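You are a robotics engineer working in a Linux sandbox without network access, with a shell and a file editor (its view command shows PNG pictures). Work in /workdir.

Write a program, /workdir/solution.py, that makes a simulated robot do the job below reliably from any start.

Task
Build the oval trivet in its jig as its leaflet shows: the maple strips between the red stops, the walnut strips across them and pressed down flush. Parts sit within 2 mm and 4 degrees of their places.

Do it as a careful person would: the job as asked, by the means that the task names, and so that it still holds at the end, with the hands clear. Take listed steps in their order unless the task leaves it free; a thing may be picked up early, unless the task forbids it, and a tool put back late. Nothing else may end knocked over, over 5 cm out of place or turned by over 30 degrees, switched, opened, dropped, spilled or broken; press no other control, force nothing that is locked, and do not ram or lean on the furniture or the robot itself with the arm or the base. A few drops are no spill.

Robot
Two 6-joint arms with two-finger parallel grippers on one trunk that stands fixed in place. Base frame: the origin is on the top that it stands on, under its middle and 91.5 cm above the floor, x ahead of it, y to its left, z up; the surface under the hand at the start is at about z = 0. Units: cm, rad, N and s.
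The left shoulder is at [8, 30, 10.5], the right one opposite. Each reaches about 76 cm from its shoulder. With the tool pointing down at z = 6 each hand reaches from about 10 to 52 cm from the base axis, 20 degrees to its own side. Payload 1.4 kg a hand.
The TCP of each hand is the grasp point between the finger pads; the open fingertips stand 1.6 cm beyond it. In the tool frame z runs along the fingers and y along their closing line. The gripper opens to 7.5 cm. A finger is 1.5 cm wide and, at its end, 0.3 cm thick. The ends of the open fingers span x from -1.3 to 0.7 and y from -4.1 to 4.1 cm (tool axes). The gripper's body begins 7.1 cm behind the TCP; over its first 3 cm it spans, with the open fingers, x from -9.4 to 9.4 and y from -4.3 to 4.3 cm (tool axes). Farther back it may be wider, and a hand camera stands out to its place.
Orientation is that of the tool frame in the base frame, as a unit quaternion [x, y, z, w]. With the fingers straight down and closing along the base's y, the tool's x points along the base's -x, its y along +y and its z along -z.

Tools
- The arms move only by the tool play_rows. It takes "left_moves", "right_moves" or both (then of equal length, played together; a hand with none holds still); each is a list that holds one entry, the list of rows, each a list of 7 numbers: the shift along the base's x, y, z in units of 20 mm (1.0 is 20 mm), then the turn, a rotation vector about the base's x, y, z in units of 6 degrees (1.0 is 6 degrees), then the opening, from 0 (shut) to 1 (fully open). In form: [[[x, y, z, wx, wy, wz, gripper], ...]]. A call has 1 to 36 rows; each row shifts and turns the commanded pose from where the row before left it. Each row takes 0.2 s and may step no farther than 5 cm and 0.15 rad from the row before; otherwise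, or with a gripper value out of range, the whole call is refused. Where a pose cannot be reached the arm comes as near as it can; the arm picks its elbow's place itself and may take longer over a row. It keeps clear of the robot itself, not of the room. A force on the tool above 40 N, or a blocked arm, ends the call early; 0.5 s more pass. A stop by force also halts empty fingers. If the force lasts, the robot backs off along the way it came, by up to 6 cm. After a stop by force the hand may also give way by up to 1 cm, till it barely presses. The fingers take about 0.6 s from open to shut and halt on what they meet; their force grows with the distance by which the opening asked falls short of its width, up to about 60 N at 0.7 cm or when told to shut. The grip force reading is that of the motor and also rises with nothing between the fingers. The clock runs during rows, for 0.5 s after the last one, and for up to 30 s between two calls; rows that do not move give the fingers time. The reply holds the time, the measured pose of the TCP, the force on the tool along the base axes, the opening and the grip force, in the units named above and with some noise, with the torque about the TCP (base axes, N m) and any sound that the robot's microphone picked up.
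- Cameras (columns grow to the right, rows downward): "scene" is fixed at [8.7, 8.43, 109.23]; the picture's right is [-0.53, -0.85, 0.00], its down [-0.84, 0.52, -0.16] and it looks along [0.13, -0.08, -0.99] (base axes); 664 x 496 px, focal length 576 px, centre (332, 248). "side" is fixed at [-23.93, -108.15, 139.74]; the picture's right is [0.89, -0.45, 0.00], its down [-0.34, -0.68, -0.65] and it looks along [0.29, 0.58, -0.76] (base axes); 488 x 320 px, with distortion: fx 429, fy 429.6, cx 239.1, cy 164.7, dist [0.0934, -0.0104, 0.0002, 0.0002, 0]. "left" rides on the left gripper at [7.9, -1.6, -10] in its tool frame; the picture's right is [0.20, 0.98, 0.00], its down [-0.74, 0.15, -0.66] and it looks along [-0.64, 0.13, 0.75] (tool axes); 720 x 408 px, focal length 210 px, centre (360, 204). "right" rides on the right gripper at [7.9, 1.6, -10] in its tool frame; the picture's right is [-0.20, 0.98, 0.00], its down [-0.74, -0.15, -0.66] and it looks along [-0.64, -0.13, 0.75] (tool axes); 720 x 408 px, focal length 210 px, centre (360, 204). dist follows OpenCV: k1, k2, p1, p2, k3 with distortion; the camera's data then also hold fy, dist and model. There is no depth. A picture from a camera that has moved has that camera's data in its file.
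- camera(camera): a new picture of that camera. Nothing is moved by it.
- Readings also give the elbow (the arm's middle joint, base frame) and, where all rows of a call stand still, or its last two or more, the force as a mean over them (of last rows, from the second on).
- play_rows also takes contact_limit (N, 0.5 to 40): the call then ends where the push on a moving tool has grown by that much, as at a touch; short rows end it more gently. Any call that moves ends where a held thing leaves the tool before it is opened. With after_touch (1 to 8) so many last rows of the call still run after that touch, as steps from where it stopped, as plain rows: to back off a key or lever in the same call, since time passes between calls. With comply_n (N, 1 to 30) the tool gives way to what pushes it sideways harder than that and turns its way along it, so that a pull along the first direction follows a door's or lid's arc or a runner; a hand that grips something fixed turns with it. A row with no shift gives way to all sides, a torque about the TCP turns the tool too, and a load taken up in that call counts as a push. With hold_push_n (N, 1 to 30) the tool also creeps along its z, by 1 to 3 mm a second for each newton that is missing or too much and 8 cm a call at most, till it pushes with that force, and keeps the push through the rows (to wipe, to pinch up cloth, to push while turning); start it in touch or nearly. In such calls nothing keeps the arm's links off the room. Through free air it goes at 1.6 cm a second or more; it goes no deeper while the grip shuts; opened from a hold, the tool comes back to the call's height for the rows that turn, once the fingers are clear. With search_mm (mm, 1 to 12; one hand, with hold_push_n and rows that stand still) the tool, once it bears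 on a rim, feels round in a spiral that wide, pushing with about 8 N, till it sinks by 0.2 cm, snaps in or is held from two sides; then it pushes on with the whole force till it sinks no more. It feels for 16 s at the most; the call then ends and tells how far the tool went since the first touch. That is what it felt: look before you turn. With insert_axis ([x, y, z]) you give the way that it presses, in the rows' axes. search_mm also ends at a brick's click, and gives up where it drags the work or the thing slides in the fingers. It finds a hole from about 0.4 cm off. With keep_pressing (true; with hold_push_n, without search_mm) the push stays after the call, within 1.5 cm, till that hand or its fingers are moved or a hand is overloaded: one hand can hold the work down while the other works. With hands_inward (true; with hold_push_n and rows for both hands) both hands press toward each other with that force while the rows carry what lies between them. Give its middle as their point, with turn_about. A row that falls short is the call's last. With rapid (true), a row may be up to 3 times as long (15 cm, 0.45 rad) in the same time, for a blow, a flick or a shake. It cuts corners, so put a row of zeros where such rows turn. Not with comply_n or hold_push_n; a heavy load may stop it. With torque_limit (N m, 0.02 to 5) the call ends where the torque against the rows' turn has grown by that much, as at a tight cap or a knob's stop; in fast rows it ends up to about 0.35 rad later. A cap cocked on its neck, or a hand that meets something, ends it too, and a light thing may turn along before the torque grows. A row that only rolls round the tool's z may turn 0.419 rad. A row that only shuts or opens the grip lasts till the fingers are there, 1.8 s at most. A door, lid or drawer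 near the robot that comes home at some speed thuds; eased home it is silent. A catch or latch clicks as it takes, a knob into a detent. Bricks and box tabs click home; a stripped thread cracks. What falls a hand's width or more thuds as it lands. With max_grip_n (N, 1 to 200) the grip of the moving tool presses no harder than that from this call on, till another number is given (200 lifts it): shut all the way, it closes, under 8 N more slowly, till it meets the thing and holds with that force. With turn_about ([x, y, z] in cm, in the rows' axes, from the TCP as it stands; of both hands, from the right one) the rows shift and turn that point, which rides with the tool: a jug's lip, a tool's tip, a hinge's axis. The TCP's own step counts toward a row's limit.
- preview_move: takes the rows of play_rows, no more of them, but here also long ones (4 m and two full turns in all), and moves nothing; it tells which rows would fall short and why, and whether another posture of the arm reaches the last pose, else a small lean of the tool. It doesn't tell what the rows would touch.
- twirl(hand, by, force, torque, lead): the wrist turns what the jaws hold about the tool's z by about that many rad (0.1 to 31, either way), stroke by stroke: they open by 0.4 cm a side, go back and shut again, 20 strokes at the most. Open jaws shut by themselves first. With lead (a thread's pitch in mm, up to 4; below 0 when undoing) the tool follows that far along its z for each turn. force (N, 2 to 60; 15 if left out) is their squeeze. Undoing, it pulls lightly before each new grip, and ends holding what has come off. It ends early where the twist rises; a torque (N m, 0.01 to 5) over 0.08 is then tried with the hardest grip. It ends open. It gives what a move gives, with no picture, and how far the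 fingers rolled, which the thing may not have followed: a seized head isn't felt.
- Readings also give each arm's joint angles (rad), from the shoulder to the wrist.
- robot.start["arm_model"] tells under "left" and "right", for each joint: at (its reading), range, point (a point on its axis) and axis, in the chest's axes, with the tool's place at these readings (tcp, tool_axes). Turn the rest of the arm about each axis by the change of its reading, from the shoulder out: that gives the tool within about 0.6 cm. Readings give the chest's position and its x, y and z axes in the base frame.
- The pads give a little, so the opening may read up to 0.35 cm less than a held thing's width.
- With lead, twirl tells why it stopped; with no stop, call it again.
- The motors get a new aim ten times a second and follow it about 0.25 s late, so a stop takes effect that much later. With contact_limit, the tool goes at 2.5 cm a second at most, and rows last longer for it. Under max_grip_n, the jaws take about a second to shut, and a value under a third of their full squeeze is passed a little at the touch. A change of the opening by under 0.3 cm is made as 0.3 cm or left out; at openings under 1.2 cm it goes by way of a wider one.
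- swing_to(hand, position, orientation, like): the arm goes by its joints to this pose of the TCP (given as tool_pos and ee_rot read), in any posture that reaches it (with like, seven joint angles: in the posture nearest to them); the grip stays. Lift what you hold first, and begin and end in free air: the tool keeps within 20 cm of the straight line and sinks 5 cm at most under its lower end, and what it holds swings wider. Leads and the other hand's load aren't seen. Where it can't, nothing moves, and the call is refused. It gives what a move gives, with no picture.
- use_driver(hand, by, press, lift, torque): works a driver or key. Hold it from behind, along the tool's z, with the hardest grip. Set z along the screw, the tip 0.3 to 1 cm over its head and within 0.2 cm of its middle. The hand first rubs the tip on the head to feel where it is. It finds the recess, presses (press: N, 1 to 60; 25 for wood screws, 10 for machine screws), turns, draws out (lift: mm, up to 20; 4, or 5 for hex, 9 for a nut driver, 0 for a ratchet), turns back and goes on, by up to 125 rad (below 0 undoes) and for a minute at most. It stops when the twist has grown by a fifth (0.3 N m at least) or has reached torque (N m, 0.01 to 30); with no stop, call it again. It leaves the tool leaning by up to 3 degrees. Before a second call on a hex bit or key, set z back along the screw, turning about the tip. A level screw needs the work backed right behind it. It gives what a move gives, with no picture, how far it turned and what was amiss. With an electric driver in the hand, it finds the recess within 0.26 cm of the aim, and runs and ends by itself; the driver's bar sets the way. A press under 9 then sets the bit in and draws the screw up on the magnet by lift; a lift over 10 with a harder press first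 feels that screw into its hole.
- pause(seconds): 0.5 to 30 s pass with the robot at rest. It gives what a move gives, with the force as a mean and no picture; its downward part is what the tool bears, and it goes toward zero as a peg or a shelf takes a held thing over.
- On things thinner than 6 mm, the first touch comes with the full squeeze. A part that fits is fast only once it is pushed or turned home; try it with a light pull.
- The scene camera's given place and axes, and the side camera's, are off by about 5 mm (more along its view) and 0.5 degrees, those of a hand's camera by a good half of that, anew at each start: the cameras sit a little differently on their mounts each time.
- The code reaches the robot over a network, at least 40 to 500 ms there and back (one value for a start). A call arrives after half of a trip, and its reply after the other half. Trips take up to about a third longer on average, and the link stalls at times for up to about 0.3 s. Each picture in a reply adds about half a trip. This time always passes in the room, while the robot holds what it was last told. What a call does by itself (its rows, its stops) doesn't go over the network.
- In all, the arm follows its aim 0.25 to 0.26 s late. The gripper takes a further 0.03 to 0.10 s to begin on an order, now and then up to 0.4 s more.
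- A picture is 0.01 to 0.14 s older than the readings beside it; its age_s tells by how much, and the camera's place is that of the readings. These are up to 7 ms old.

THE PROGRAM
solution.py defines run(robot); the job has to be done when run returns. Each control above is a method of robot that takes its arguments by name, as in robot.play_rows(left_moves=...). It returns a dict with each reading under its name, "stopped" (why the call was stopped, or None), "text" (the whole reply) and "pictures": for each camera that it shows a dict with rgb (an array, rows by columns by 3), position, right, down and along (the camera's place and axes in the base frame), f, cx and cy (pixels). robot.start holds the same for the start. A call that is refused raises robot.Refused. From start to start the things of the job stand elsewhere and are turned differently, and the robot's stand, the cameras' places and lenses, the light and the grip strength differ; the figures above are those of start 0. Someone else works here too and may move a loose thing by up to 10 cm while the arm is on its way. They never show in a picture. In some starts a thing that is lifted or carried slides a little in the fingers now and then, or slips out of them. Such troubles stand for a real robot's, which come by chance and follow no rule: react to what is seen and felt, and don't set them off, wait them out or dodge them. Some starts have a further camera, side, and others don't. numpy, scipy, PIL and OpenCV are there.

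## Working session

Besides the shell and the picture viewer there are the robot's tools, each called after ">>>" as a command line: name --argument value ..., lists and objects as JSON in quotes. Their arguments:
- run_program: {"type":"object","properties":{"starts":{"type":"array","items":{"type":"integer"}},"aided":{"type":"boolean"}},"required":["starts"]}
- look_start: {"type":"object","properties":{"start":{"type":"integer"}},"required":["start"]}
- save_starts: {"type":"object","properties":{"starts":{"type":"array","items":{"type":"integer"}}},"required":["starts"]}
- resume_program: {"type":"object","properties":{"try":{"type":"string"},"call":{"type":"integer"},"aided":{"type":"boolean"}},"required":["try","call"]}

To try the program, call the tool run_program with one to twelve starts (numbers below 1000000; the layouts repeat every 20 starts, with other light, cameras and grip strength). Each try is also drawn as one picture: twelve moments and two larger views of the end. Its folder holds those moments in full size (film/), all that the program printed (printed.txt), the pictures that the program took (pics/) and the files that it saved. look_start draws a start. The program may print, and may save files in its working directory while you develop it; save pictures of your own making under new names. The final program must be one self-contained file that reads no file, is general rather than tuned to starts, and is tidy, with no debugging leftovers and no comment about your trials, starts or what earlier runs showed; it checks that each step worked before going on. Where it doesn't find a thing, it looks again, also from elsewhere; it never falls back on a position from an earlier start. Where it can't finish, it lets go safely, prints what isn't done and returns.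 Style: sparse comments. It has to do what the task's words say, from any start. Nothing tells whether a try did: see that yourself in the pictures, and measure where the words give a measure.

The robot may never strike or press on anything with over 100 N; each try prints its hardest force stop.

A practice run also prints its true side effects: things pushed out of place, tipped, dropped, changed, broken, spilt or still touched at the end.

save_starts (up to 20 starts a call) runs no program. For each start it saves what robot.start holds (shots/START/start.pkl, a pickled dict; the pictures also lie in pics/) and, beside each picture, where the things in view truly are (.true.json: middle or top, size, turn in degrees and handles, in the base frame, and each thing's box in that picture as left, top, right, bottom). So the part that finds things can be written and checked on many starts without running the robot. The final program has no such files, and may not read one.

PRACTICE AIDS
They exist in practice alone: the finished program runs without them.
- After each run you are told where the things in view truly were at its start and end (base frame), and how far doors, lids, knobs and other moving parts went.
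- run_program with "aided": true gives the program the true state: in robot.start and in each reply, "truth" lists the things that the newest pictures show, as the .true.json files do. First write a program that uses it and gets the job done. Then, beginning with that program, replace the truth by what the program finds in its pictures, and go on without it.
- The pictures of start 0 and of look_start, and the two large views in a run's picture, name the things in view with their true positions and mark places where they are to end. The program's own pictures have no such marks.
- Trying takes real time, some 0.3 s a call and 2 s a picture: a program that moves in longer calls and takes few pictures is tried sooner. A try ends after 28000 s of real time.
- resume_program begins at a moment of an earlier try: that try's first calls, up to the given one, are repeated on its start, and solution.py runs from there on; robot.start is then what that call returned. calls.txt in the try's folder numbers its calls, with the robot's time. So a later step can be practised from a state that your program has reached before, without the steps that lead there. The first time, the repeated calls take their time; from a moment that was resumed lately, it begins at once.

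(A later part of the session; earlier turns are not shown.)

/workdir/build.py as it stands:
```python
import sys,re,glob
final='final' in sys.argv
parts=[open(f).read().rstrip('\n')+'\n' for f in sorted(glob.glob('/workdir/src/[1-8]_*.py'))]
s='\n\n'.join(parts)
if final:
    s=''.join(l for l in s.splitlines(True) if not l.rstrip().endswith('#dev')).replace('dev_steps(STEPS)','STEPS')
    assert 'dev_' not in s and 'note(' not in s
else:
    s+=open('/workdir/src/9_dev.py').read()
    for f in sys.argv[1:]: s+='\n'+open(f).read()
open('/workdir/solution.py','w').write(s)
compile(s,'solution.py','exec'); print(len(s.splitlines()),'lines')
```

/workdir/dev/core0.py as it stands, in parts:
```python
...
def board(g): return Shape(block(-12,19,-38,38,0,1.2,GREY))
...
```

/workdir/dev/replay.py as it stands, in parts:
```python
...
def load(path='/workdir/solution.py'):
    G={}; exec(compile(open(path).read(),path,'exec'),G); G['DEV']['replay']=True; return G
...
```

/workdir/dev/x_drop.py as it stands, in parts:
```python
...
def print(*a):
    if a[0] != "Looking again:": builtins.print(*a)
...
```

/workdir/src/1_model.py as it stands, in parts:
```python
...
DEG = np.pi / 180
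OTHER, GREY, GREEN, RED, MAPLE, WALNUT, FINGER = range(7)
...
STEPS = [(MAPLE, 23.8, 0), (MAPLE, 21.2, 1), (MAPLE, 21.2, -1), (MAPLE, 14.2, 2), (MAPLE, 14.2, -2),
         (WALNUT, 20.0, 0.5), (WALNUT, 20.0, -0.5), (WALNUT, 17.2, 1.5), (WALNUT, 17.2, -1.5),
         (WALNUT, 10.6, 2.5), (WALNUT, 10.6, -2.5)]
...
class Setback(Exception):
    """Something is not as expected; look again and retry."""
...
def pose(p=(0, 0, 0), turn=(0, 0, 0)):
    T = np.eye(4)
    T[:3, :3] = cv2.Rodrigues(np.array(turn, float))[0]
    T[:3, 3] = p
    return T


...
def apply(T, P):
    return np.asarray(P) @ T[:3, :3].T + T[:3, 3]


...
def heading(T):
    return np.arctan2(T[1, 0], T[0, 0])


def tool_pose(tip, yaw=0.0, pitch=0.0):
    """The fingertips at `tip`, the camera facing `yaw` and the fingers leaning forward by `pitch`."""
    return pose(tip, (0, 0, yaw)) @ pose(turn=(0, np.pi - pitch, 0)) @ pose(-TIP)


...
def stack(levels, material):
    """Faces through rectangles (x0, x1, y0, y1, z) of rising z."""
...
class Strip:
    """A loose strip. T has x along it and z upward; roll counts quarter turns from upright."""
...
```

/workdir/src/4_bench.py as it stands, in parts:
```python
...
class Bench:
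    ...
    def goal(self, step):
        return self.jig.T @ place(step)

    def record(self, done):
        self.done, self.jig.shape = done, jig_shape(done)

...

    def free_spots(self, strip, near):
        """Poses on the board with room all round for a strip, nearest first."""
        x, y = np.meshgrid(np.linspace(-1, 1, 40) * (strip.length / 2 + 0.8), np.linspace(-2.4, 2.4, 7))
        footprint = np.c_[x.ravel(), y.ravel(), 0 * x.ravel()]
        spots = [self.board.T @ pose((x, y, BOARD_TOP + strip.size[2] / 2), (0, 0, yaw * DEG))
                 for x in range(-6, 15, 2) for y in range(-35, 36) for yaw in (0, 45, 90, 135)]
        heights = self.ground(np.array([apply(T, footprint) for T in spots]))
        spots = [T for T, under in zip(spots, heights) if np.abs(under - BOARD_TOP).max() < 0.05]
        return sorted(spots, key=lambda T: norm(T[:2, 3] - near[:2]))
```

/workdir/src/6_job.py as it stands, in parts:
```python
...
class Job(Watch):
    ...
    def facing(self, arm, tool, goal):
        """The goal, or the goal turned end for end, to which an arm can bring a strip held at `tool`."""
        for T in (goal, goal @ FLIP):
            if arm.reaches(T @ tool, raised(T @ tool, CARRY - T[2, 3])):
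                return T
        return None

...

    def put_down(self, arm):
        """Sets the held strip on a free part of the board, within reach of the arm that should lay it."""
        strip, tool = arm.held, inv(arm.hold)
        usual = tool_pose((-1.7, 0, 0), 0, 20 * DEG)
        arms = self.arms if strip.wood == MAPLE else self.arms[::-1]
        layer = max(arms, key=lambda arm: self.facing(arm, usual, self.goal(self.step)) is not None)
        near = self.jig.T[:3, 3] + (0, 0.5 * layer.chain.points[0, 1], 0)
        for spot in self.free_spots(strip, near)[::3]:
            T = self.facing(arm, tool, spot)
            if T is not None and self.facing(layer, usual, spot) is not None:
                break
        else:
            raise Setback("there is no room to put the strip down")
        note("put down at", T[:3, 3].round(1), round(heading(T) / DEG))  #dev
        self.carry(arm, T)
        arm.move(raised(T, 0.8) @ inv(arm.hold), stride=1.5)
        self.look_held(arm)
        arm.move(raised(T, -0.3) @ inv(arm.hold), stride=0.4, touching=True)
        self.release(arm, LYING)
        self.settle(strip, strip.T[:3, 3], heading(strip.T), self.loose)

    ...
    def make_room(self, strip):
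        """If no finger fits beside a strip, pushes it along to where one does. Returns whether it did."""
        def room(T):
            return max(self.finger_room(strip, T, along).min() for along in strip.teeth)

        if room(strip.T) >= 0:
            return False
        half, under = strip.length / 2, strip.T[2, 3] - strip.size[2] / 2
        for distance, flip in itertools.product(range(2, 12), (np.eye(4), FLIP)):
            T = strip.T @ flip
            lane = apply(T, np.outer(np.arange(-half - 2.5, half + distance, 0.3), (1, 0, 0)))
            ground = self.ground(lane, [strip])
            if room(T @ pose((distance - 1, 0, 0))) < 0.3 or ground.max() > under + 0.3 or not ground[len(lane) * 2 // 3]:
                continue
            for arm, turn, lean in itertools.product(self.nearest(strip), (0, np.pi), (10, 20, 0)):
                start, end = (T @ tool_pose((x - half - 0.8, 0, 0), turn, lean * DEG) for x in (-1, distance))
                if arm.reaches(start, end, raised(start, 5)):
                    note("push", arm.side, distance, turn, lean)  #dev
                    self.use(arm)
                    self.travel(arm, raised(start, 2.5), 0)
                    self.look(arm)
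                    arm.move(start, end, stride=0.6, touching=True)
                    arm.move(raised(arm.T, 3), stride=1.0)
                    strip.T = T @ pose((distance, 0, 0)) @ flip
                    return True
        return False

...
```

```bash
cd /workdir && cat src/5_eyes.py; cat dev/x_drop.py; cat dev/events.sh dev/brief.sh
```

```text
# ---------------------------------------------------------------- looking

class Watch(Bench):
    """Keeps the bench and the hands' poses up to date from pictures."""

    def __init__(self, robot):
        super().__init__()
        self.robot = robot
        self.arms = [Arm(robot, side) for side in ("left", "right")]
        self.scene, self.setbacks = None, 0

    def rest(self, arm, inward=0.0, radius=24):
        base = arm.chain.points[0]
        bearing = -np.sign(base[1]) * inward * DEG
        return tool_pose((base[0] + radius * np.cos(bearing), base[1] + radius * np.sin(bearing), 12), bearing, 5 * DEG)

    def nearest(self, strip):
        """Both arms, the nearer first; over the jig the left is meant for maple and the right for walnut."""
        side = apply(inv(self.jig.T), strip.T[:3, 3])[1] + (10 if strip.wood == MAPLE else -10)
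        return self.arms if side > 0 else self.arms[::-1]

    def travel(self, arm, T, opening=None):
        """Up, across and down to a pose."""
        near = norm(apply(T, TIP)[:2] - arm.tip[:2]) < 1
        lift = [] if near else [raised(P, max(8 - apply(P, TIP)[2], 0)) for P in (arm.T, T)]
        arm.move(*lift, T, opening=opening)

    def park(self, arm):
        if not arm.parked:
            self.travel(arm, self.rest(arm))
            arm.parked = True

    def use(self, arm):
        """Clears the other hand away, unless it holds a strip, and makes sure that this one knows where it is."""
        for other in self.arms:
            if other is not arm and not other.held:
                self.park(other)
        if not arm.bias.seen:
            self.calibrate(arm)

    # ------------------------------------------------------------ the scene camera

    def hidden(self, view):
        """The pixels that the arms hide."""
        mask = np.zeros((view.height, view.width), np.float32)
        for arm in self.arms:
            joints = arm.chain.forward(arm.chain.solve(arm.reading)[0])[2]
            line = np.vstack([joints[:5], apply(arm.reading, [(-4, 0, -9), (6, 0, -11), (-1, 0, -2)])])
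            for a, b in zip(line, line[1:]):
                thickness = 12 * view.f / apply(inv(view.T), (a + b) / 2)[2]
                cv2.line(mask, *(tuple(map(int, view.project(p))) for p in (a, b)), 1, int(thickness))
        return mask

    def scene_view(self, stance):
        """A scene picture with the two arms swung inward by so many degrees."""
        for arm, inward in sorted(zip(self.arms, stance), key=lambda pair: pair[1]):
            self.travel(arm, self.rest(arm, inward, 28 if inward < 10 else 22))
        view = View(self.robot.camera(camera="scene")["pictures"]["scene"])
        view.free = 1 - self.hidden(view)
        if self.scene is not None:
            view.T = self.scene
        return view

    def locate_jig(self, view):
        """Finds the jig in a scene picture; the first find also corrects the camera's pose."""
        T = find_jig(view)
        if T is None:
            return
        if self.jig.T is None:
            self.jig.T = self.board.T = T
        if self.scene is None:
            view.T = self.jig.T @ inv(T) @ view.T
            fit([view], [self.jig, self.board], slack(0.7, 0.7, 1, 0.5, 0.5, 0.5))
            self.scene = view.T
        elif norm(difference(T, self.jig.T) * (1, 1, 1, 12, 12, 12)) > 0.7:
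            found = Body(self.jig.shape, T, slack(0.4, 0.4, *[1e-3] * 3, 2))
            fit([view], [found, Body(self.board.shape, self.board.T)])
            note("jig moved?", fmt(difference(found.T, self.jig.T)), round(found.match, 2))  #dev
            if found.match > 0.3:
                self.jig.T = found.T
                for arm in self.arms:
                    arm.bias.forget()

    def seek_jig(self):
        """Looks for the jig with the hand cameras."""
        for inward, arm in itertools.product((45, 20), self.arms):
            self.travel(arm, raised(self.rest(arm, inward, 26), 3), OPEN)
            self.jig.T = self.board.T = find_jig(arm.view()[0])
            if self.jig.T is not None:
                return
        raise Setback("the jig was not found")

    def hand_views(self):
        """Steep pictures of the board from the hand cameras."""
        if self.jig.T is None:
            self.seek_jig()
        for arm in self.arms:
            arm.bias.forget()
            self.use(arm)
            side = np.sign(arm.chain.points[0, 1])
            for x, y in itertools.product((-3, 8, 18), (28, 8)):
                tip = apply(self.board.T, (x, side * y, 13))
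                poses = [tool_pose(tip, 0, lean * DEG) for lean in (0, 10, 20)]
                for T in [T for T in poses if arm.reaches(T)][:1]:
                    self.travel(arm, T, OPEN)
                    view = self.look(arm)
                    view.free = np.zeros((view.height, view.width), np.float32)
                    view.free[:155, 150:-150] = 1
                    yield view

    def survey(self, views):
        """Finds all loose strips in a top view put together from several pictures."""
        points = plan_points(self.board.T, (-22, 21, -52, 52), 2.7)
        sums, shown, camera = {MAPLE: 0, WALNUT: 0}, 0, 0
        for view in views:
            if not view.maps:
                view.classify([self.jig, self.board])
            uv, drawing = view.project(points), Drawing(view, [self.jig])
            known = cv2.dilate(np.isin(drawing.material, RED)[drawing.label].astype(np.float32), np.ones((5, 5)))
            free = sample(view.free * (1 - known), uv)
            shown, camera = shown + free, camera + free[..., None] * view.T[:3, 3]
            for wood in sums:
                sums[wood] = sums[wood] + free * sample(view.maps[wood], uv)
        self.loose = []
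        on_board = self.ground(points) > 0
        for wood in sums:
            unknown = shown < 0.5
            for step in self.done:
                if step[0] == wood:
                    x, y, _ = np.moveaxis(np.abs(apply(inv(self.goal(step)), points)), -1, 0)
                    unknown |= (x < step[1] / 2 + 0.7) & (y < 1.2)
            gain = 2 if wood == WALNUT else np.float32(0.6 + 0.4 * on_board)
            plan = np.minimum(gain * sums[wood] / (shown + 1e-3), 1)
            dev_plan(plan, unknown)  #dev
            wanted = [step[1] for step in STEPS if step[0] == wood and step not in self.done]
            for length, middle, yaw in find_bars(plan, unknown.astype(np.float32), points, wanted):
                strip = Strip(wood, length)
                self.settle(strip, middle, yaw, self.loose)
                ray = middle - camera.sum((0, 1)) / shown.sum()
                self.settle(strip, middle + ray * (strip.T[2, 3] + 0.6 - middle[2]) / ray[2], yaw, self.loose)
                self.loose.append(strip)
                wanted.remove(length)
            if wanted and wood == WALNUT and any(step[0] == WALNUT for step in self.done):
                self.seek_on_lattice(wanted[0])
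        dev_survey(self)  #dev

    def survey_scene(self, stances):
        for arm in sorted(self.arms, key=lambda arm: -abs(arm.tip[1] - arm.chain.points[0, 1])):
            self.park(arm)
        views = [self.scene_view(stance) for stance in stances]
        for view in views:
            view.T = view.T if self.scene is None else self.scene
            self.locate_jig(view)
        if self.scene is None:
            raise Setback("the jig was not found")
        for view in views:
            view.T = self.scene
        self.survey(views)

    # ------------------------------------------------------------ the hand cameras

    def models(self, arm):
        """Bodies for all that a hand camera may see."""
        bodies = {strip: Body(strip.shape, strip.T, strip.slack) for strip in self.loose}
        if arm.held:
            bodies[arm.held] = Body(arm.held.shape, inv(arm.mount) @ arm.hold, HELD, rides=True)
        for other in self.arms:
            if other is not arm and other.held:
                bodies["other hand"] = Body(HAND, inv(arm.T @ arm.mount) @ other.T, rides=True)
        fingers = Body(finger_shape(arm.held.size[1] if arm.held else arm.width), inv(arm.mount), rides=True)
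        return {**bodies, "board": self.board, "jig": self.jig, "fingers": fingers}

    def align(self, view, bodies, spread, coarse):
        """Fits the camera's pose, and returns the share of the standing bodies' edges that then match."""
        standing = [body for body in bodies if not body.rides]
        if coarse:
            view.T = inv(search([view], bodies, view.T, spread)) @ view.T
        fit([view], bodies, spread, (6, 4, 3, 2, 2))
        return sum(b.match * b.samples for b in standing) / (sum(b.samples for b in standing) + 1)

    def look(self, arm):
        """Takes a picture and updates the hand's pose and the strips in view."""
        view, spread = arm.view()
        bodies = self.models(arm)
        models = list(bodies.values())
        arm.grey = view.classify(models, arm.grey)
        start, tries = [thing.T for thing in [view] + models], []
        for widen in (2, 8, 30):
            quality = self.align(view, models, widen * spread, widen > 2 or np.trace(spread[:3, :3]) > 0.4 ** 2)
            tries.append((quality, [dict(vars(thing)) for thing in [view] + models]))
            for thing, T in zip([view] + models, start):
                thing.T = T
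            if quality > 0.6:
                break
        quality, states = max(tries, key=lambda x: x[0])
        if quality < 0.3:
            raise Setback("the hand camera doesn't recognise the bench")
        for thing, state in zip([view] + models, states):
            vars(thing).update(state)
        dev_look(self, arm, view, bodies, start[0], spread, [round(x[0], 2) for x in tries])  #dev
        arm.learn(view)
        for strip in self.loose:
            strip.match = bodies[strip].match
            if strip.match > 0.45 and bodies[strip].samples > 40:
                strip.T = bodies[strip].T
        if arm.held:
            self.track_held(arm, view, bodies[arm.held], models)
        return view

    def track_held(self, arm, view, body, models):
        """Follows a strip that has slid in the fingers."""
        view.set_backdrop([other for other in models if other is not body])
        kept, slid = (Body(body.shape, view.T @ body.T, room) for room in (HELD, SLID))
        about = frame(arm.tip, slid.T[:3, :3])
        slid.T = search([view], [slid], about, slack(0.7, 0.03, 0.4, 0.5, 6, 0.5)) @ slid.T
        scores = compare([view], [kept, slid])
        note("  slid?", round(kept.match, 2), round(slid.match, 2), round(scores[1] - scores[0], 2), fmt(difference(inv(kept.T) @ slid.T, np.eye(4))))  #dev
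        best = slid if scores[1] > scores[0] + 0.15 else kept
        arm.hold = inv(arm.T) @ best.T
        arm.held.T, arm.held.match = best.T, best.match

    def calibrate(self, arm):
        """Finds the fingers in the hand camera's picture, and the camera over the jig."""
        middle = self.jig.T[:3, 3]
        bearing = arm.chain.bearing(middle)
        for back, height in ((6, 12), (3, 10), (9, 13)):
            tip = middle + (-back * np.cos(bearing), -back * np.sin(bearing), height)
            self.travel(arm, tool_pose(tip, bearing, 15 * DEG), OPEN)
            view, spread = arm.view()
            fits = []
            for shift in np.vstack([np.zeros(3), np.eye(3), -np.eye(3)]) * (0.3, 0.3, 0.6):
                T = pose(shift) @ inv(arm.given_mount)
                fits.append(Body(finger_shape(arm.width), T, slack(1, 1, 1, 0.3, 0.3, 0.3), rides=True))
                fit([view], fits[-1:], reaches=(8, 5, 3, 3, 4, 3, 2, 2))
            fingers, seen = max(fits, key=lambda b: b.match), find_jig(view)
            note("fingers", arm.side, [round(b.match, 2) for b in fits], fmt(difference(inv(fingers.T), arm.given_mount)), seen is not None)  #dev
            if fingers.match < 0.5 or seen is None:
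                continue
            arm.mount = inv(fingers.T)
            before = view.T  #dev
            view.T = self.jig.T @ inv(seen) @ view.T
            bodies = self.models(arm)
            models = list(bodies.values())
            arm.grey = view.classify(models)
            self.align(view, models, 2 * spread, True)
            fit([view], models, 2 * spread, (4, 2, 2))
            dev_look(self, arm, view, bodies, before, spread, [])  #dev
            if self.jig.match > 0.5:
                return arm.learn(view)
        raise Setback(f"the {arm.side} hand camera doesn't find the jig")

    def viewpoints(self, strip, arms, height, turns):
        """Arms and poses from which their cameras see a strip obliquely from end to end, best first."""
        middle = strip.T[:3, 3]
        for turn, arm, lean in itertools.product(turns, arms, (10, 20, 0, 30, -10)):
            back = lean / 10 - 0.5 + max(strip.length / 2 * np.cos(turn * DEG) - 6.5, 0)
            yaws = heading(strip.T) + np.array([turn, -turn, 180 + turn, 180 - turn]) * DEG
            for yaw in sorted(yaws, key=lambda yaw: -np.cos(yaw - arm.chain.bearing(middle)))[:2]:
                T = tool_pose(apply(pose(middle, (0, 0, yaw)), (-back, 0, height)), yaw, lean * DEG)
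                if arm.reaches(T):
                    yield arm, T

    def observe(self, strip, arms, height=6.0, turns=(55, 35, 80, 0), unlike=()):
        """Looks at a strip, from another side than the views `unlike` did. All else becomes the view's backdrop."""
        choices = list(itertools.islice(self.viewpoints(strip, arms, height, turns), 12 if unlike else 3))
        if not choices:
            raise Setback("no hand can get over the strip")
        arm, T = choices[self.setbacks // 2 % len(choices)]
        for view in unlike:
            across = [abs(((T @ arm.mount - view.T)[:3, 3] @ strip.T[:3, 1])) for arm, T in choices]
            arm, T = choices[np.argmax(np.minimum(across, 10))]
        self.use(arm)
        self.travel(arm, T, OPEN)
        view = self.look(arm)
        view.set_backdrop([body for key, body in self.models(arm).items() if key is not strip])
        return arm, view

    def guesses(self, strip, goal, views):
        """Models of a strip in its goal, if that is near, and on each of its faces, each with its roll.

        Given two views, a strip on uneven ground is also tried sunk into it, and on each of its edges."""
        guesses, trial = [], Strip(strip.wood, strip.length)
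        if np.abs(strip.miss(goal)[:3]).max() < 1.5:
            guesses += [(0, Body(trial.shape, raised(goal, z), LANDED)) for z in (0, 0.8)]
        for trial.roll in np.arange(0, 4, 0.5):
            heights = set()
            for without in (self.loose, [strip]):
                self.settle(trial, strip.T[:3, 3], heading(strip.T), without)
                caught = len(views) > 1 and trial.slack is LEANING
                if trial.T[2, 3] not in heights and (caught or trial.roll % 1 == 0):
                    heights.add(trial.T[2, 3])
                    body = Body(trial.shape, raised(trial.T, -0.5 * caught), CAUGHT if caught else trial.slack)
                    body.T = search(views, [body], body.T, body.slack + slack(0.7, 0.4, 0, 0, 0, 0)) @ body.T
                    guesses.append((trial.roll, body))
        return guesses

    def inspect(self, strip, goal):
        """Finds how a strip lies. Unless the first view clearly shows it upright, a second one is taken."""
        views, guesses, expected = [], [], strip.T
        for _ in range(2):
            arm, view = self.observe(strip, self.nearest(strip), unlike=views)
            views.append(view)
            guesses += self.guesses(strip, goal, views)
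            scores = compare(views, [body for _, body in guesses])
            if len(views) > 1 or guesses[scores.argmax()][1].match < 0.6:
                for roll, body in [guesses[i] for i in np.argsort(-scores)[:6]]:
                    guesses.append((roll, Body(body.shape, body.T, body.slack)))
                    for step, count in (((0, 0.2, 0), 4), ((0.35, 0, 0), 11), ((0, 0.2, 0), 2)):
                        scan(views, guesses[-1][1], step, count)
                scores = compare(views, [body for _, body in guesses])
            note("  rolls", len(views), *(f"{guesses[i][0]:g}:{guesses[i][1].match:.2f}/{guesses[i][1].samples}/z{guesses[i][1].T[2, 3]:.1f}={scores[i] - max(scores):.2f}" for i in np.argsort(-scores)[:7]))  #dev
            strip.roll, body = guesses[scores.argmax()]
            scan(views, body, (PITCH, 0, 0), 2)
            fit(views, [body], reaches=(3, 2, 2))
            strip.T, strip.slack = body.T, LYING
            dev_draw(view, [body], "x")  #dev
            if view.tint(body) < 0.5 or body.samples < 30:
                break
            clear = body.match > 0.7 and not strip.roll and np.abs(strip.miss(expected)[:3]).max() < 1.2
            if clear or len(views) > 1 and body.match > 0.4:
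                return arm
        raise Setback("the strip is not where it was seen")

    def seek_on_lattice(self, length):
        """Looks from the side for a walnut strip on top of the laid ones, where it doesn't show from above."""
        strip = Strip(WALNUT, length, raised(self.jig.T, JIG_TOP + 1.5 * HIGH))
        _, view = self.observe(strip, self.nearest(strip), height=8.0)
        body = Body(strip.shape, strip.T, LYING)
        for step, count in (((0, 0.4, 0), 24), ((0.4, 0, 0), 16), ((0, 0.2, 0), 4)):
            scan([view], body, step, count)
        fit([view], [body])
        note("  on lattice?", apply(inv(self.jig.T), body.T[:3, 3]).round(1), round(body.match, 2), round(view.tint(body), 2))  #dev
        if view.tint(body) > 0.75:
            strip.T = body.T
            self.loose.append(strip)
_carry = Job.carry
def carry(self, arm, T):
    d = DEV.setdefault('dropped', set()); rng = DEV.setdefault('rng', np.random.default_rng(int(abs(self.jig.T[0, 3]) * 1e4)))
    step = self.step
    if step not in d and T[2, 3] > 3:
        d.add(step)
        if rng.random() < (0.85 if step[0] == WALNUT else 0.3):
            here = arm.T @ arm.hold
            level = pose((*here[:2, 3], max(CARRY, here[2, 3] + 1.5)), (0, 0, heading(here)))
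            path = [raised(arm.T, 1.0), level @ inv(arm.hold), raised(T, CARRY - T[2, 3]) @ inv(arm.hold)]
            goals = [moved(arm.to_reading(P), arm.lead) for P in path]
            legs = [arm.leg(A, B, 3.0) for A, B in zip([arm.sent] + goals, goals)]
            steps = sum(legs, []); n = len(steps) - len(legs[2]) + int(rng.uniform(0.35, 1.1) * len(legs[2]))
            steps = (steps + [np.zeros(6)] * 5)[:n + 3]
            rows = [[*map(float, s / ([2] * 3 + [6 * DEG] * 3)), 0.0 if i < n else 0.3] for i, s in enumerate(steps)]
            reply = self.robot.play_rows(**{arm.side + "_moves": [rows]})
            arm.read(reply); arm.sent = moved(arm.reading, arm.lead)
            arm.move(opening=2.3, wait=3, touching=True)
            arm.move(raised(arm.T, 3), touching=True)
            note("INJECTED DROP", step, n, "of", len(sum(legs, [])), arm.tip.round(1))
            raise Setback("injected")
    return _carry(self, arm, T)
Job.carry = carry
import builtins
def print(*a):
    if a[0] != "Looking again:": builtins.print(*a)
_survey = dev_survey
def dev_survey(job):
    _survey(job)
    things = dev_things(); jig = [t for t in things if "jig" in t["name"]]
    if jig:
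        c = np.array(jig[0]["centre"]) * (1, 1, 0)
        note("   truth", *(f"{t['name'].split()[0][0]}{t['name'].split()[2][0]}:{(np.array(t['centre']) - c).round(1)}@{t['yaw']:.0f}/{t['tilt']}" for t in things if "strip" in t["name"] and (t['tilt'] or abs(t['yaw'] + 45) != 45 or min(abs(t['centre'][2] - z) for z in (2.1, 3.5)) > .05)))
#!/bin/bash
for d in "$@"; do echo == $d $(tail -1 runs/$d/log.txt); grep "INJECTED\|SETBACK\|STOPPED\|put down\|  truth\|^ *[0-9]* push\|on lattice\|AUDIT\|jig moved\|Error" runs/$d/log.txt | grep -v "SETBACK \(inj\|stopped\|out of\)" | sed -E 's/ [lms][mw]:\[[^]]*(2\.1|3\.5)\]@-?[0-9]+\/0//g' | awk '/truth/{k=$0; sub(/^ *[0-9]+ */,"",k); if(k==p||k=="truth")next; p=k} {print}' | sed -e 's/; the commanded.*//; s/(the readings.*//; s/hand out of reach, approached as far as the arm can//; s/INJECTED DROP/DROP/; s/ [0-9]* of [0-9]* \[.*//' | cut -c1-150; done
#!/bin/bash
# brief.sh RUN from to
awk -v a=${2:-0} -v b=${3:-99999} '$1>=a && $1<=b' runs/$1/log.txt | grep -v "look [lr]\|slid?\|take error\|hover miss\|  first\|pitches\|  width\|fingers [lr]" | awk '!(/sits\?/ && prev ~ /sits\?/) {print} {prev=$0}' | sed -e 's/; the commanded.*//' -e 's/ 20.0:\[ *3\.[3-7] *-34[^@]*@-\?0//; s/ 17.2:\[ *1\.[3-7] *-17[^@]*@-\?0//; s/ 17.2:\[ *6\.[3-7] *-30[^@]*@-\?0//; s/ 10.6:\[ *10\.[3-7] *-2[56][^@]*@-\?0//; s/ 10.6:\[ *-[34]\.[0-9 ] *-2[56][^@]*@-\?0//' | cut -c1-${4:-190}
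```

```bash
cd /workdir && dev/events.sh 020_start25 020_start26
```

```text
== 020_start25 137 cpu 106
 41 DROP (4, 21.2, 1)
 49    truth mm:[3.1 0.  3.6]@-90/58
 61 put down at [33.6 21.7  2.3] -2
 96 SETBACK there is no room to put the strip down
 97 SETBACK there is no room to put the strip down
 98 SETBACK there is no room to put the strip down
 99 SETBACK there is no room to put the strip down
100 SETBACK there is no room to put the strip down
101 SETBACK there is no room to put the strip down
102 SETBACK there is no room to put the strip down
103 SETBACK there is no room to put the strip down
104 SETBACK there is no room to put the strip down
105 SETBACK there is no room to put the strip down
106 SETBACK there is no room to put the strip down
107 SETBACK there is no room to put the strip down
108 SETBACK there is no room to put the strip down
109 SETBACK there is no room to put the strip down
110 SETBACK there is no room to put the strip down
111 SETBACK there is no room to put the strip down
112 SETBACK there is no room to put the strip down
113 SETBACK there is no room to put the strip down
114 SETBACK there is no room to put the strip down
115 SETBACK there is no room to put the strip down
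116 SETBACK there is no room to put the strip down
117 SETBACK there is no room to put the strip down
118 SETBACK there is no room to put the strip down
119 SETBACK there is no room to put the strip down
120 SETBACK there is no room to put the strip down
121 SETBACK there is no room to put the strip down
122 SETBACK there is no room to put the strip down
123 SETBACK there is no room to put the strip down
124 SETBACK there is no room to put the strip down
125 SETBACK there is no room to put the strip down
126 SETBACK there is no room to put the strip down
127 SETBACK there is no room to put the strip down
128 SETBACK there is no room to put the strip down
129 SETBACK there is no room to put the strip down
130 SETBACK there is no room to put the strip down
131 SETBACK there is no room to put the strip down
== 020_start26 258 cpu 162
 23 DROP (4, 23.8, 0)
 31    truth lm:[1.4 7.7 3.5]@-46/114
 64 put down at [36.1 15.2  2.1] 180
106 DROP (4, 21.2, 1)
114    truth mm:[1.8 0.  3.5]@-90/117
132 SETBACK the fingers can't get down beside the strip
142    truth mm:[1.6 0.  3.5]@-90/180
149 push left 5 0 10
157 push left 4 0 10
174 SETBACK the fingers can't get down beside the strip
201    truth lm:[-0.3  0.   3.6]@90/51 mm:[ 1.7 -0.5  3.5]@-90/180
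204 AUDIT flags (4, 23.8, 0)
222 SETBACK there is no room to put the strip down
223 SETBACK there is no room to put the strip down
224 SETBACK there is no room to put the strip down
225 SETBACK there is no room to put the strip down
226 SETBACK there is no room to put the strip down
227 SETBACK there is no room to put the strip down
228 SETBACK there is no room to put the strip down
229 SETBACK there is no room to put the strip down
230 SETBACK there is no room to put the strip down
231 SETBACK there is no room to put the strip down
232 SETBACK there is no room to put the strip down
233 SETBACK there is no room to put the strip down
234 SETBACK there is no room to put the strip down
235 SETBACK there is no room to put the strip down
236 SETBACK there is no room to put the strip down
237 SETBACK there is no room to put the strip down
238 SETBACK there is no room to put the strip down
239 SETBACK there is no room to put the strip down
240 SETBACK there is no room to put the strip down
241 SETBACK there is no room to put the strip down
242 SETBACK there is no room to put the strip down
243 SETBACK there is no room to put the strip down
244 SETBACK there is no room to put the strip down
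245 SETBACK there is no room to put the strip down
246 SETBACK there is no room to put the strip down
247 SETBACK there is no room to put the strip down
248 SETBACK there is no room to put the strip down
249 SETBACK there is no room to put the strip down
250 SETBACK there is no room to put the strip down
251 SETBACK there is no room to put the strip down
252 SETBACK there is no room to put the strip down
253 SETBACK there is no room to put the strip down
```

```bash
cd /workdir && dev/brief.sh 020_start25 41 97 220; echo; dev/brief.sh 020_start26 106 223 220
```

```text
 41 INJECTED DROP (4, 21.2, 1) 30 of 29 [36.4  5.3  9.5]
 41 SETBACK injected
 49 survey kit [32.79  5.68] -1 21.2:[ 0.5 36.1  2.1]@7 21.2:[3.1 0.5 3.8]@88 14.2:[ 8.2 30.3  2.1]@-2 14.2:[-3.8 25.9  2.1]@-2 20.0:[  3.4 -34.5   2.1]@-2 20.0:[  3.2 -20.7   2.1]@-5 17.2:[  6.4 -30.    2.1]@-2 17.2:[  
 49    truth mm:[ 0.5 36.2  2.1]@7/0 mm:[3.1 0.  3.6]@-90/58 lw:[  3.2 -21.    2.1]@176/0
 52   sits? [ 0.    0.   -0.01  0.02 -0.03] 0.91 TRUE [ 0.  0. -0.] yaw -90.0 tilt 0
 52 STEP (4, 21.2, 1)
 54   rolls 1 2:0.49/252/z3.5=0.00 2:0.49/252/z3.5=-0.00 0:0.44/248/z3.2=-0.29 0:0.44/248/z3.2=-0.29 0:0.44/292/z3.5=-0.30 0:0.44/292/z3.5=-0.30 1:0.33/287/z3.2=-0.35
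 56   rolls 2 0.5:0.83/538/z3.6=0.00 0.5:0.83/538/z3.6=-0.00 1:0.79/524/z3.6=-0.01 1:0.79/524/z3.6=-0.01 1.5:0.66/425/z3.6=-0.35 1.5:0.66/425/z3.6=-0.35 1:0.41/555/z3.2=-0.77
 56   sits? [0.05 0.33 0.3  0.09 0.1 ] 0.23 TRUE [-0.3  0.   0.1] yaw -90.0 tilt 58
 56 take left [-0.33 0.00 -0.42 | 0.0 -20.0 0.0] [1.   0.45]
 61 put down at [33.6 21.7  2.3] -2
 69 STEP (4, 21.2, 1)
 71   rolls 1 1:0.90/267/z1.8=0.00 3:0.52/285/z1.8=-0.94 0:0.32/274/z2.1=-0.95 2:0.19/238/z2.1=-1.23
 73   rolls 2 1:0.84/588/z1.8=0.00 1:0.84/588/z1.8=-0.00 1:0.84/587/z1.8=-0.00 1:0.84/587/z1.8=-0.00 3:0.51/579/z1.8=-0.90 3:0.51/579/z1.8=-0.90 3:0.50/581/z1.8=-0.91
 73   sits? [15.27 -7.67 13.52 -1.72 -1.73] 0.82 TRUE [-3.4  0.   0. ] yaw -90.0 tilt 0
 76 take left [3.18 0.00 -0.15 | 0.0 0.0 0.0] [1.  0.4]
 86   offered [np.float64(0.64), np.float64(0.65), np.float64(0.65)] 0.65 [-0.01 -0.00 0.01 | -0.1 0.2 -0.1]
 86 take right [-3.91 0.00 -0.22 | 0.0 -20.0 0.0] [1. 1.]
 96 SETBACK there is no room to put the strip down
 97 SETBACK there is no room to put the strip down

106 INJECTED DROP (4, 21.2, 1) 30 of 30 [37.8 -0.8  9.5]
106 SETBACK injected
114 survey kit [34.19 -0.68] 0 21.2:[ 3.7 34.4  2.1]@-0 21.2:[2.4 0.4 4.1]@90 14.2:[ 8.7 30.1  2.1]@-0 14.2:[-3.6 25.9  2.1]@-0 20.0:[  4.9 -21.6   2.1]@-0 20.0:[  2.3 -37.1   2.1]@9
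114    truth lm:[0.  0.  3.5]@90/0 mm:[1.8 0.  3.5]@-90/117 lw:[  2.3 -37.2   2.1]@-171/0
117   sits? [-0.01 -0.04 -0.02 -0.03 -0.03] 0.58 TRUE [0. 0. 0.] yaw 90.0 tilt 0
117 STEP (4, 21.2, 1)
119   rolls 1 2:0.60/229/z3.6=0.00 3:0.56/205/z3.3=-0.20 1:0.31/238/z3.3=-0.43 0:0.22/276/z3.7=-0.72 0:0.16/246/z3.7=-0.92 0:0.04/254/z4.2=-1.05
121   rolls 2 2:0.63/431/z3.5=0.00 2:0.63/431/z3.5=-0.00 1:0.54/321/z3.4=-0.09 2:0.51/434/z3.7=-0.17 2:0.51/435/z3.7=-0.18 3:0.60/388/z3.3=-0.36 3:0.60/388/z3.3=-0.36
121   sits? [ 0.02  1.51  1.66 -0.   -0.  ] 0.71 TRUE [-1.6 -0.  -0. ] yaw -90.0 tilt 117
121 take right [3.82 -0.00 -0.30 | 0.0 0.0 180.0] [0.15 1.  ]
132 SETBACK the fingers can't get down beside the strip
142 survey kit [34.2  -0.68] 0 21.2:[ 3.8 34.4  2.1]@-0 21.2:[ 1.6 -0.1  3.5]@90 14.2:[-3.5 25.9  2.1]@-0 14.2:[ 8.7 30.1  2.1]@-0 20.0:[  4.8 -21.6   2.1]@-0 20.0:[  2.2 -37.1   2.1]@9
142    truth lm:[0.  0.  3.5]@90/0 mm:[1.6 0.  3.5]@-90/180 lw:[  2.3 -37.2   2.1]@-171/0
145   sits? [ 0.01  0.05  0.05  0.03 -0.01] 0.68 TRUE [ 0. -0.  0.] yaw 90.0 tilt 0
145 STEP (4, 21.2, 1)
147   rolls 1 2:0.96/193/z3.5=0.00 1:0.41/175/z3.2=-0.98 3:0.53/230/z3.2=-1.12 0:0.25/245/z3.5=-1.36
149   rolls 2 2:0.94/395/z3.5=0.00 2:0.94/395/z3.5=-0.00 2:0.94/395/z3.5=-0.00 2:0.94/395/z3.5=-0.00 0:0.42/426/z3.5=-0.85 0:0.42/426/z3.5=-0.85 3:0.41/355/z3.2=-1.01
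149   sits? [-0.07  1.83  1.8   0.    0.  ] 0.92 TRUE [-1.8  0.  -0. ] yaw -90.0 tilt 180
149 push left 5 0 10
153 STEP (4, 21.2, 1)
155   rolls 1 2:0.62/213/z3.5=0.00 3:0.57/203/z3.2=-0.12 1:0.47/246/z3.3=-0.25 0:0.23/239/z3.3=-0.54
157   rolls 2 2:0.53/442/z3.7=0.00 2:0.53/442/z3.7=-0.00 2:0.53/452/z3.5=-0.11 2:0.53/452/z3.5=-0.11 1:0.42/367/z3.2=-0.18 1:0.42/367/z3.2=-0.18 0:0.41/461/z3.3=-0.40
157   sits? [-0.47  1.79  1.99  0.17  0.27] 0.37 TRUE [-1.7 -0.5  0. ] yaw -90.0 tilt 115
157 push left 4 0 10
161 STEP (4, 21.2, 1)
163   rolls 1 2:0.77/227/z3.6=0.00 3:0.65/224/z3.5=-0.34 2:0.67/215/z3.7=-0.49 0:0.53/253/z3.7=-0.54 0:0.57/205/z3.8=-0.57 3:0.59/200/z3.4=-0.58 1:0.46/269/z3.3=-0.61
165   rolls 2 2:0.55/440/z3.5=0.00 2:0.55/440/z3.5=-0.00 2:0.53/427/z3.6=-0.00 2:0.53/427/z3.6=-0.01 2:0.53/427/z3.6=-0.01 1:0.43/361/z3.2=-0.14 1:0.43/361/z3.2=-0.14
165   sits? [-0.52  1.61  1.64 -0.   -0.  ] 0.34 TRUE [-1.7 -0.5  0. ] yaw -90.0 tilt 115
166 take left [-3.62 0.00 -0.30 | 0.0 0.0 0.0] [1.   0.15]
174 SETBACK the fingers can't get down beside the strip
201 survey kit [34.23 -1.15] 0 21.2:[ 3.5 35.1  2.1]@-0 21.2:[ 1.7 -0.6  3.5]@90 14.2:[ 8.3 30.9  2.1]@-0 14.2:[-3.4 26.9  2.1]@-0 20.0:[  4.9 -20.6   2.1]@-0 20.0:[  2.4 -36.3   2.1]@9 17.2:[  1.7 -16.4   2.1]@-0 17.2:[
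201    truth lm:[-0.3  0.   3.6]@90/51 mm:[ 1.7 -0.5  3.5]@-90/180 lw:[  2.4 -36.3   2.1]@-171/0
204   sits? [0.04 0.   0.16 0.04 0.25] 0.37 TRUE [-0.3  0.   0.1] yaw 90.0 tilt 51
204 AUDIT flags (4, 23.8, 0)
204 STEP (4, 23.8, 0)
206   rolls 1 2:0.41/177/z3.5=0.00 2:0.41/177/z3.5=-0.00 1:0.29/151/z3.2=-0.45 1:0.29/153/z3.2=-0.46 0:0.21/194/z3.5=-0.47 3:0.32/127/z3.2=-0.48 3:0.32/127/z3.2=-0.48
209   rolls 2 2:0.46/281/z3.5=0.00 2:0.46/281/z3.5=-0.00 2:0.46/281/z3.5=-0.00 2:0.46/281/z3.5=-0.00 2:0.45/281/z3.5=-0.00 2:0.45/281/z3.5=-0.00 0:0.25/297/z3.5=-0.53
209 take right [0.53 -0.00 -0.42 | 31.3 -0.0 177.3] [0.15 1.  ]
222 SETBACK there is no room to put the strip down
223 SETBACK there is no room to put the strip down
```

View /workdir/start0/pics/000_scene.png

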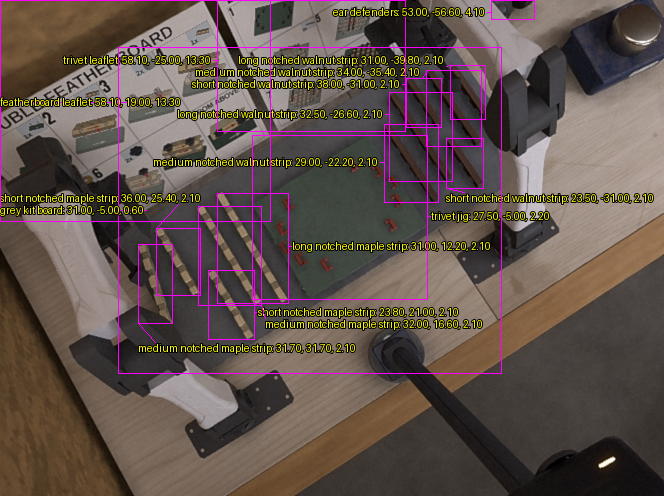

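```bash
cd /workdir && ls dev runs/020_start25 && cat dev/replay.py && cat dev/t_reach.py | head -40
```

```text
dev:
brief.sh
calls.py
col.py
core0.py
evalset.py
events.sh
fing.py
fing2.py
geo.py
geo2.py
mkinsp.py
mkset.py
replay.py
sol7.py
sub.py
t_end.py
t_fing.py
t_fing2.py
t_geo.py
t_held.py
t_insp.py
t_jig.py
t_meet.py
t_reach.py
t_scene.py
t_self.py
t_self2.py
x_dither.py
x_drop.py
x_preview.py
x_roll.py
x_two.py

runs/020_start25:
calls.txt
film
film.png
log.pkl
log.txt
ov
pics
printed.txt
solution.py
"""python3 dev/replay.py RUN_DIR [upto] [own]: runs solution.py (or the run's own copy) against recorded replies."""
import sys,os,pickle,cv2,numpy as np
def replies(d):
    with open(d+'/log.pkl','rb') as f:
        while True:
            try: name,r=pickle.load(f)
            except EOFError: return
            for p in r['pictures'].values(): p['rgb']=cv2.imdecode(p['rgb'],1)
            yield name,r
class Done(BaseException): pass
class Fake:
    class Refused(Exception): pass
    def __init__(s,d,G,upto=10**9): s.it=replies(d); s.G=G; s.start=next(s.it)[1]; s.upto=upto
    def __getattr__(s,name):
        def call(**kw):
            s.G['DEV']['n']+=1
            n,r=next(s.it,(None,None))
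            if n!=name or s.G['DEV']['n']>s.upto: print('end of replay',s.G['DEV']['n'],n,name); raise Done
            if r.get('truth'): s.G['DEV']['truth']=r['truth']
            return r
        return call
def load(path='/workdir/solution.py'):
    G={}; exec(compile(open(path).read(),path,'exec'),G); G['DEV']['replay']=True; return G
if __name__=='__main__':
    d=os.path.abspath(sys.argv[1]); G=load(d+'/solution.py' if 'own' in sys.argv else '/workdir/solution.py')
    os.makedirs('/workdir/view/rp',exist_ok=True); os.chdir('/workdir/view/rp'); os.system('rm -rf ov')
    try: G['run'](Fake(d,G,int(sys.argv[2]) if len(sys.argv)>2 else 10**9))
    except Done: pass
import sys,glob,json,pickle,numpy as np
sys.path.insert(0,'/workdir/dev'); from replay import load
G=load(); globals().update({k:v for k,v in G.items() if not k.startswith('__')})
class R:
    def __init__(s,st): s.start=st
KIT={(MAPLE,23.8):[(3.5,17.2)],(MAPLE,21.2):[(4.5,21.6),(3.5,34.8)],(MAPLE,14.2):[(-3.7,26),(8.5,30.4)],(WALNUT,20.0):[(5,-21.6),(3.5,-34.8)],(WALNUT,17.2):[(1.5,-17.2),(6.5,-30.4)],(WALNUT,10.6):[(-4,-26),(10.5,-26)]}
st=pickle.load(open('/workdir/shots/0/start.pkl','rb'))
for jig in ((27.5,-5),(32.5,-10),(27.5,-10),(32.5,5),(32.5,0),(32.5,-5),(27.5,10),(37.5,0),(22.5,0)):
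  for dx in (0,):
    job=Job(R(st)); job.jig.T=job.board.T=pose((jig[0]+dx,jig[1],0))
    for (w,L),ps in KIT.items():
        for p in ps: job.loose.append(Strip(w,L,job.jig.T@pose((*p,2.1))))
    out=[]
    for step in STEPS:
        s=min([s for s in job.loose if (s.wood,s.length)==step[:2]],key=lambda s:np.linalg.norm(s.T[:2,3]-job.goal(step)[:2,3]))
        txt='SHIFT'
        for g in job.grips(s):
            if job.facing(g.arm,g.tool,job.goal(step)) is not None and abs(apply(g.tool,TIP)[0])<s.length/2-1:
                txt=f"{g.arm.side[0]}{apply(g.tool,TIP)[0]:+.1f}/{np.arcsin(abs(g.tool[0,2]))/DEG:.0f}"; break
        usual=tool_pose((-1.7,0,0),0,20*DEG)
        out.append(txt+'('+''.join(a.side[0] for a in job.arms if job.facing(a,usual,job.goal(step)) is not None)+')')
        job.loose.remove(s); job.record(job.done+[step])
    print(jig,*out)
```

```bash
cd /workdir && python3 - <<'EOF'
from dev.sub import sub
sub('src/6_job.py', '''    def put_down(self, arm):
        """Sets the held strip on a free part of the board, within reach of the arm that should lay it."""
        strip, tool = arm.held, inv(arm.hold)
        usual = tool_pose((-1.7, 0, 0), 0, 20 * DEG)
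        arms = self.arms if strip.wood == MAPLE else self.arms[::-1]
        layer = max(arms, key=lambda arm: self.facing(arm, usual, self.goal(self.step)) is not None)
        near = self.jig.T[:3, 3] + (0, 0.5 * layer.chain.points[0, 1], 0)
        for spot in self.free_spots(strip, near)[::3]:
            T = self.facing(arm, tool, spot)
            if T is not None and self.facing(layer, usual, spot) is not None:
                break
        else:
            raise Setback("there is no room to put the strip down")
''', '''    def parking(self, arm):
        """A free pose on the board for the held strip, if possible within reach of an arm that can lay it."""
        strip, usual = arm.held, tool_pose((-1.7, 0, 0), 0, 20 * DEG)
        arms = self.arms if strip.wood == MAPLE else self.arms[::-1]
        layers = [other for other in arms if self.facing(other, usual, self.goal(self.step)) is not None]
        for layer, margin in [*itertools.product(layers, [2.4]), *itertools.product(layers + [arm], [1.7])]:
            near = self.jig.T[:3, 3] + (0, 0.5 * layer.chain.points[0, 1], 0)
            for spot in self.free_spots(strip, near, margin)[::3]:
                T = self.facing(arm, inv(arm.hold), spot)
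                if T is not None and self.facing(layer, usual, spot) is not None:
                    return T
        raise Setback("there is no room to put the strip down")

    def put_down(self, arm):
        strip, T = arm.held, self.parking(arm)
''')
sub('src/4_bench.py', '''    def free_spots(self, strip, near):
        """Poses on the board with room all round for a strip, nearest first."""
        x, y = np.meshgrid(np.linspace(-1, 1, 40) * (strip.length / 2 + 0.8), np.linspace(-2.4, 2.4, 7))''','''    def free_spots(self, strip, near, margin):
        """Poses on the board with a margin on both sides for a strip, nearest first."""
        x, y = np.meshgrid(np.linspace(-1, 1, 40) * (strip.length / 2 + 0.8), np.linspace(-margin, margin, 7))''')
sub('src/6_job.py', '''            lane = apply(T, np.outer(np.arange(-half - 2.5, half + distance, 0.3), (1, 0, 0)))
            ground = self.ground(lane, [strip])
''', '''            x, y = np.meshgrid(np.arange(-half - 2.5, half + distance, 0.3), (-0.6, 0, 0.6))
            ground = self.ground(apply(T, np.stack([x, y, 0 * x], -1)), [strip]).max(0)
''')
sub('src/6_job.py', "not ground[len(lane) * 2 // 3]", "not ground[len(ground) * 2 // 3]")
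EOF
cat > dev/t_park.py <<'EOF'
import sys,glob,json,pickle,time,numpy as np
sys.path.insert(0,'/workdir/dev'); from replay import load
G=load(); globals().update({k:v for k,v in G.items() if not k.startswith('__')})
class R:
    def __init__(s,st): s.start=st
KIT={(MAPLE,23.8):[(3.5,17.2)],(MAPLE,21.2):[(4.5,21.6),(3.5,34.8)],(MAPLE,14.2):[(-3.7,26),(8.5,30.4)],(WALNUT,20.0):[(5,-21.6),(3.5,-34.8)],(WALNUT,17.2):[(1.5,-17.2),(6.5,-30.4)],(WALNUT,10.6):[(-4,-26),(10.5,-26)]}
st=pickle.load(open('/workdir/shots/0/start.pkl','rb'))
for jig in ((27.5,-5),(32.5,-10),(27.5,-10),(32.5,5),(32.5,0)):
    job=Job(R(st)); job.jig.T=job.board.T=pose((jig[0],jig[1],0))
    for (w,L),ps in KIT.items():
        for p in ps: job.loose.append(Strip(w,L,job.jig.T@pose((*p,2.1))))
    print(jig)
    for k,step in enumerate(STEPS):
        s=min([s for s in job.loose if (s.wood,s.length)==step[:2]],key=lambda s:np.linalg.norm(s.T[:2,3]-job.goal(step)[:2,3]))
        job.loose.remove(s); out=[]
        if k in (0,1,3,5,7,9):
          for arm in job.arms:
            arm.held=s; arm.hold=inv(tool_pose((-3.4,0,0),0,20*DEG)); t=time.time()
            try: T=job.parking(arm); out.append(f"{arm.side[0]} {apply(inv(job.jig.T),T[:3,3])[:2].round()}@{heading(T)/DEG:.0f} {time.time()-t:.1f}s")
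            except Setback: out.append(arm.side[0]+' NONE')
            arm.held=None
          print('  ',step,*out)
        job.record(job.done+[step])
EOF
python3 build.py && python3 dev/t_park.py
```

```text
1633 lines
(27.5, -5)
   (4, 23.8, 0) l [ 2. 16.]@0 1.7s r [ 2. 16.]@0 1.8s
   (4, 21.2, 1) l [ 0. 16.]@0 1.8s r [ 0. 16.]@0 1.8s
   (4, 14.2, 2) l [ 0. 16.]@0 1.8s r [ 0. 16.]@0 1.9s
   (5, 20.0, 0.5) l [14. -2.]@-90 1.9s r [  4. -21.]@0 1.7s
   (5, 17.2, 1.5) l [14. -3.]@-90 2.3s r [  0. -16.]@0 1.8s
   (5, 10.6, 2.5) l [14.  1.]@-90 4.1s r [  0. -16.]@0 1.7s
(32.5, -10)
   (4, 23.8, 0) l [ 2. 16.]@0 1.8s r [ 2. 16.]@0 1.7s
   (4, 21.2, 1) l [ 0. 16.]@0 1.8s r [ 0. 16.]@0 1.8s
   (4, 14.2, 2) l [14.  8.]@-90 2.0s r [ 14. -13.]@90 1.8s
   (5, 20.0, 0.5) l [14. 10.]@-90 2.0s r [  0. -21.]@0 1.7s
   (5, 17.2, 1.5) l [14.  9.]@-90 2.3s r [  0. -16.]@0 1.8s
   (5, 10.6, 2.5) l [14. 10.]@-90 4.1s r [  0. -16.]@0 1.6s
(27.5, -10)
   (4, 23.8, 0) l [ 2. 16.]@0 1.7s r [ 2. 16.]@0 1.8s
   (4, 21.2, 1) l [ 0. 16.]@0 1.7s r [ 0. 16.]@0 1.7s
   (4, 14.2, 2) l [ 0. 16.]@0 1.9s r [ 0. 16.]@0 1.8s
   (5, 20.0, 0.5) l [14.  4.]@-90 2.0s r [  4. -21.]@0 1.9s
   (5, 17.2, 1.5) l [14.  3.]@-90 2.3s r [  2. -16.]@0 1.8s
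   (5, 10.6, 2.5) l [14.  4.]@-90 4.3s r [  2. -16.]@0 1.8s
(32.5, 5)
   (4, 23.8, 0) l [ 2. 16.]@0 1.7s r [14. -4.]@90 2.0s
   (4, 21.2, 1) l [ 0. 16.]@0 1.6s r [14. -4.]@90 2.1s
   (4, 14.2, 2) l [ 0. 16.]@0 1.7s r [14. -4.]@90 3.7s
   (5, 20.0, 0.5) l [14. -5.]@-90 1.9s r [  0. -21.]@0 1.7s
   (5, 17.2, 1.5) l [  0. -16.]@0 1.8s r [  0. -16.]@0 1.7s
   (5, 10.6, 2.5) l [ 0. 16.]@0 1.7s r [14. -5.]@90 5.6s
(32.5, 0)
   (4, 23.8, 0) l [ 2. 16.]@0 1.8s r [14. -8.]@90 3.6s
   (4, 21.2, 1) l [ 0. 16.]@0 1.7s r [14. -9.]@90 3.9s
   (4, 14.2, 2) l [ 0. 16.]@0 1.6s r [14.  0.]@90 3.2s
   (5, 20.0, 0.5) l [14. -2.]@-90 1.9s r [  0. -21.]@0 1.7s
   (5, 17.2, 1.5) l [14. -1.]@-90 2.2s r [  0. -16.]@0 1.8s
   (5, 10.6, 2.5) l [ 0. 16.]@0 10.5s r [  0. -16.]@0 1.7s
```

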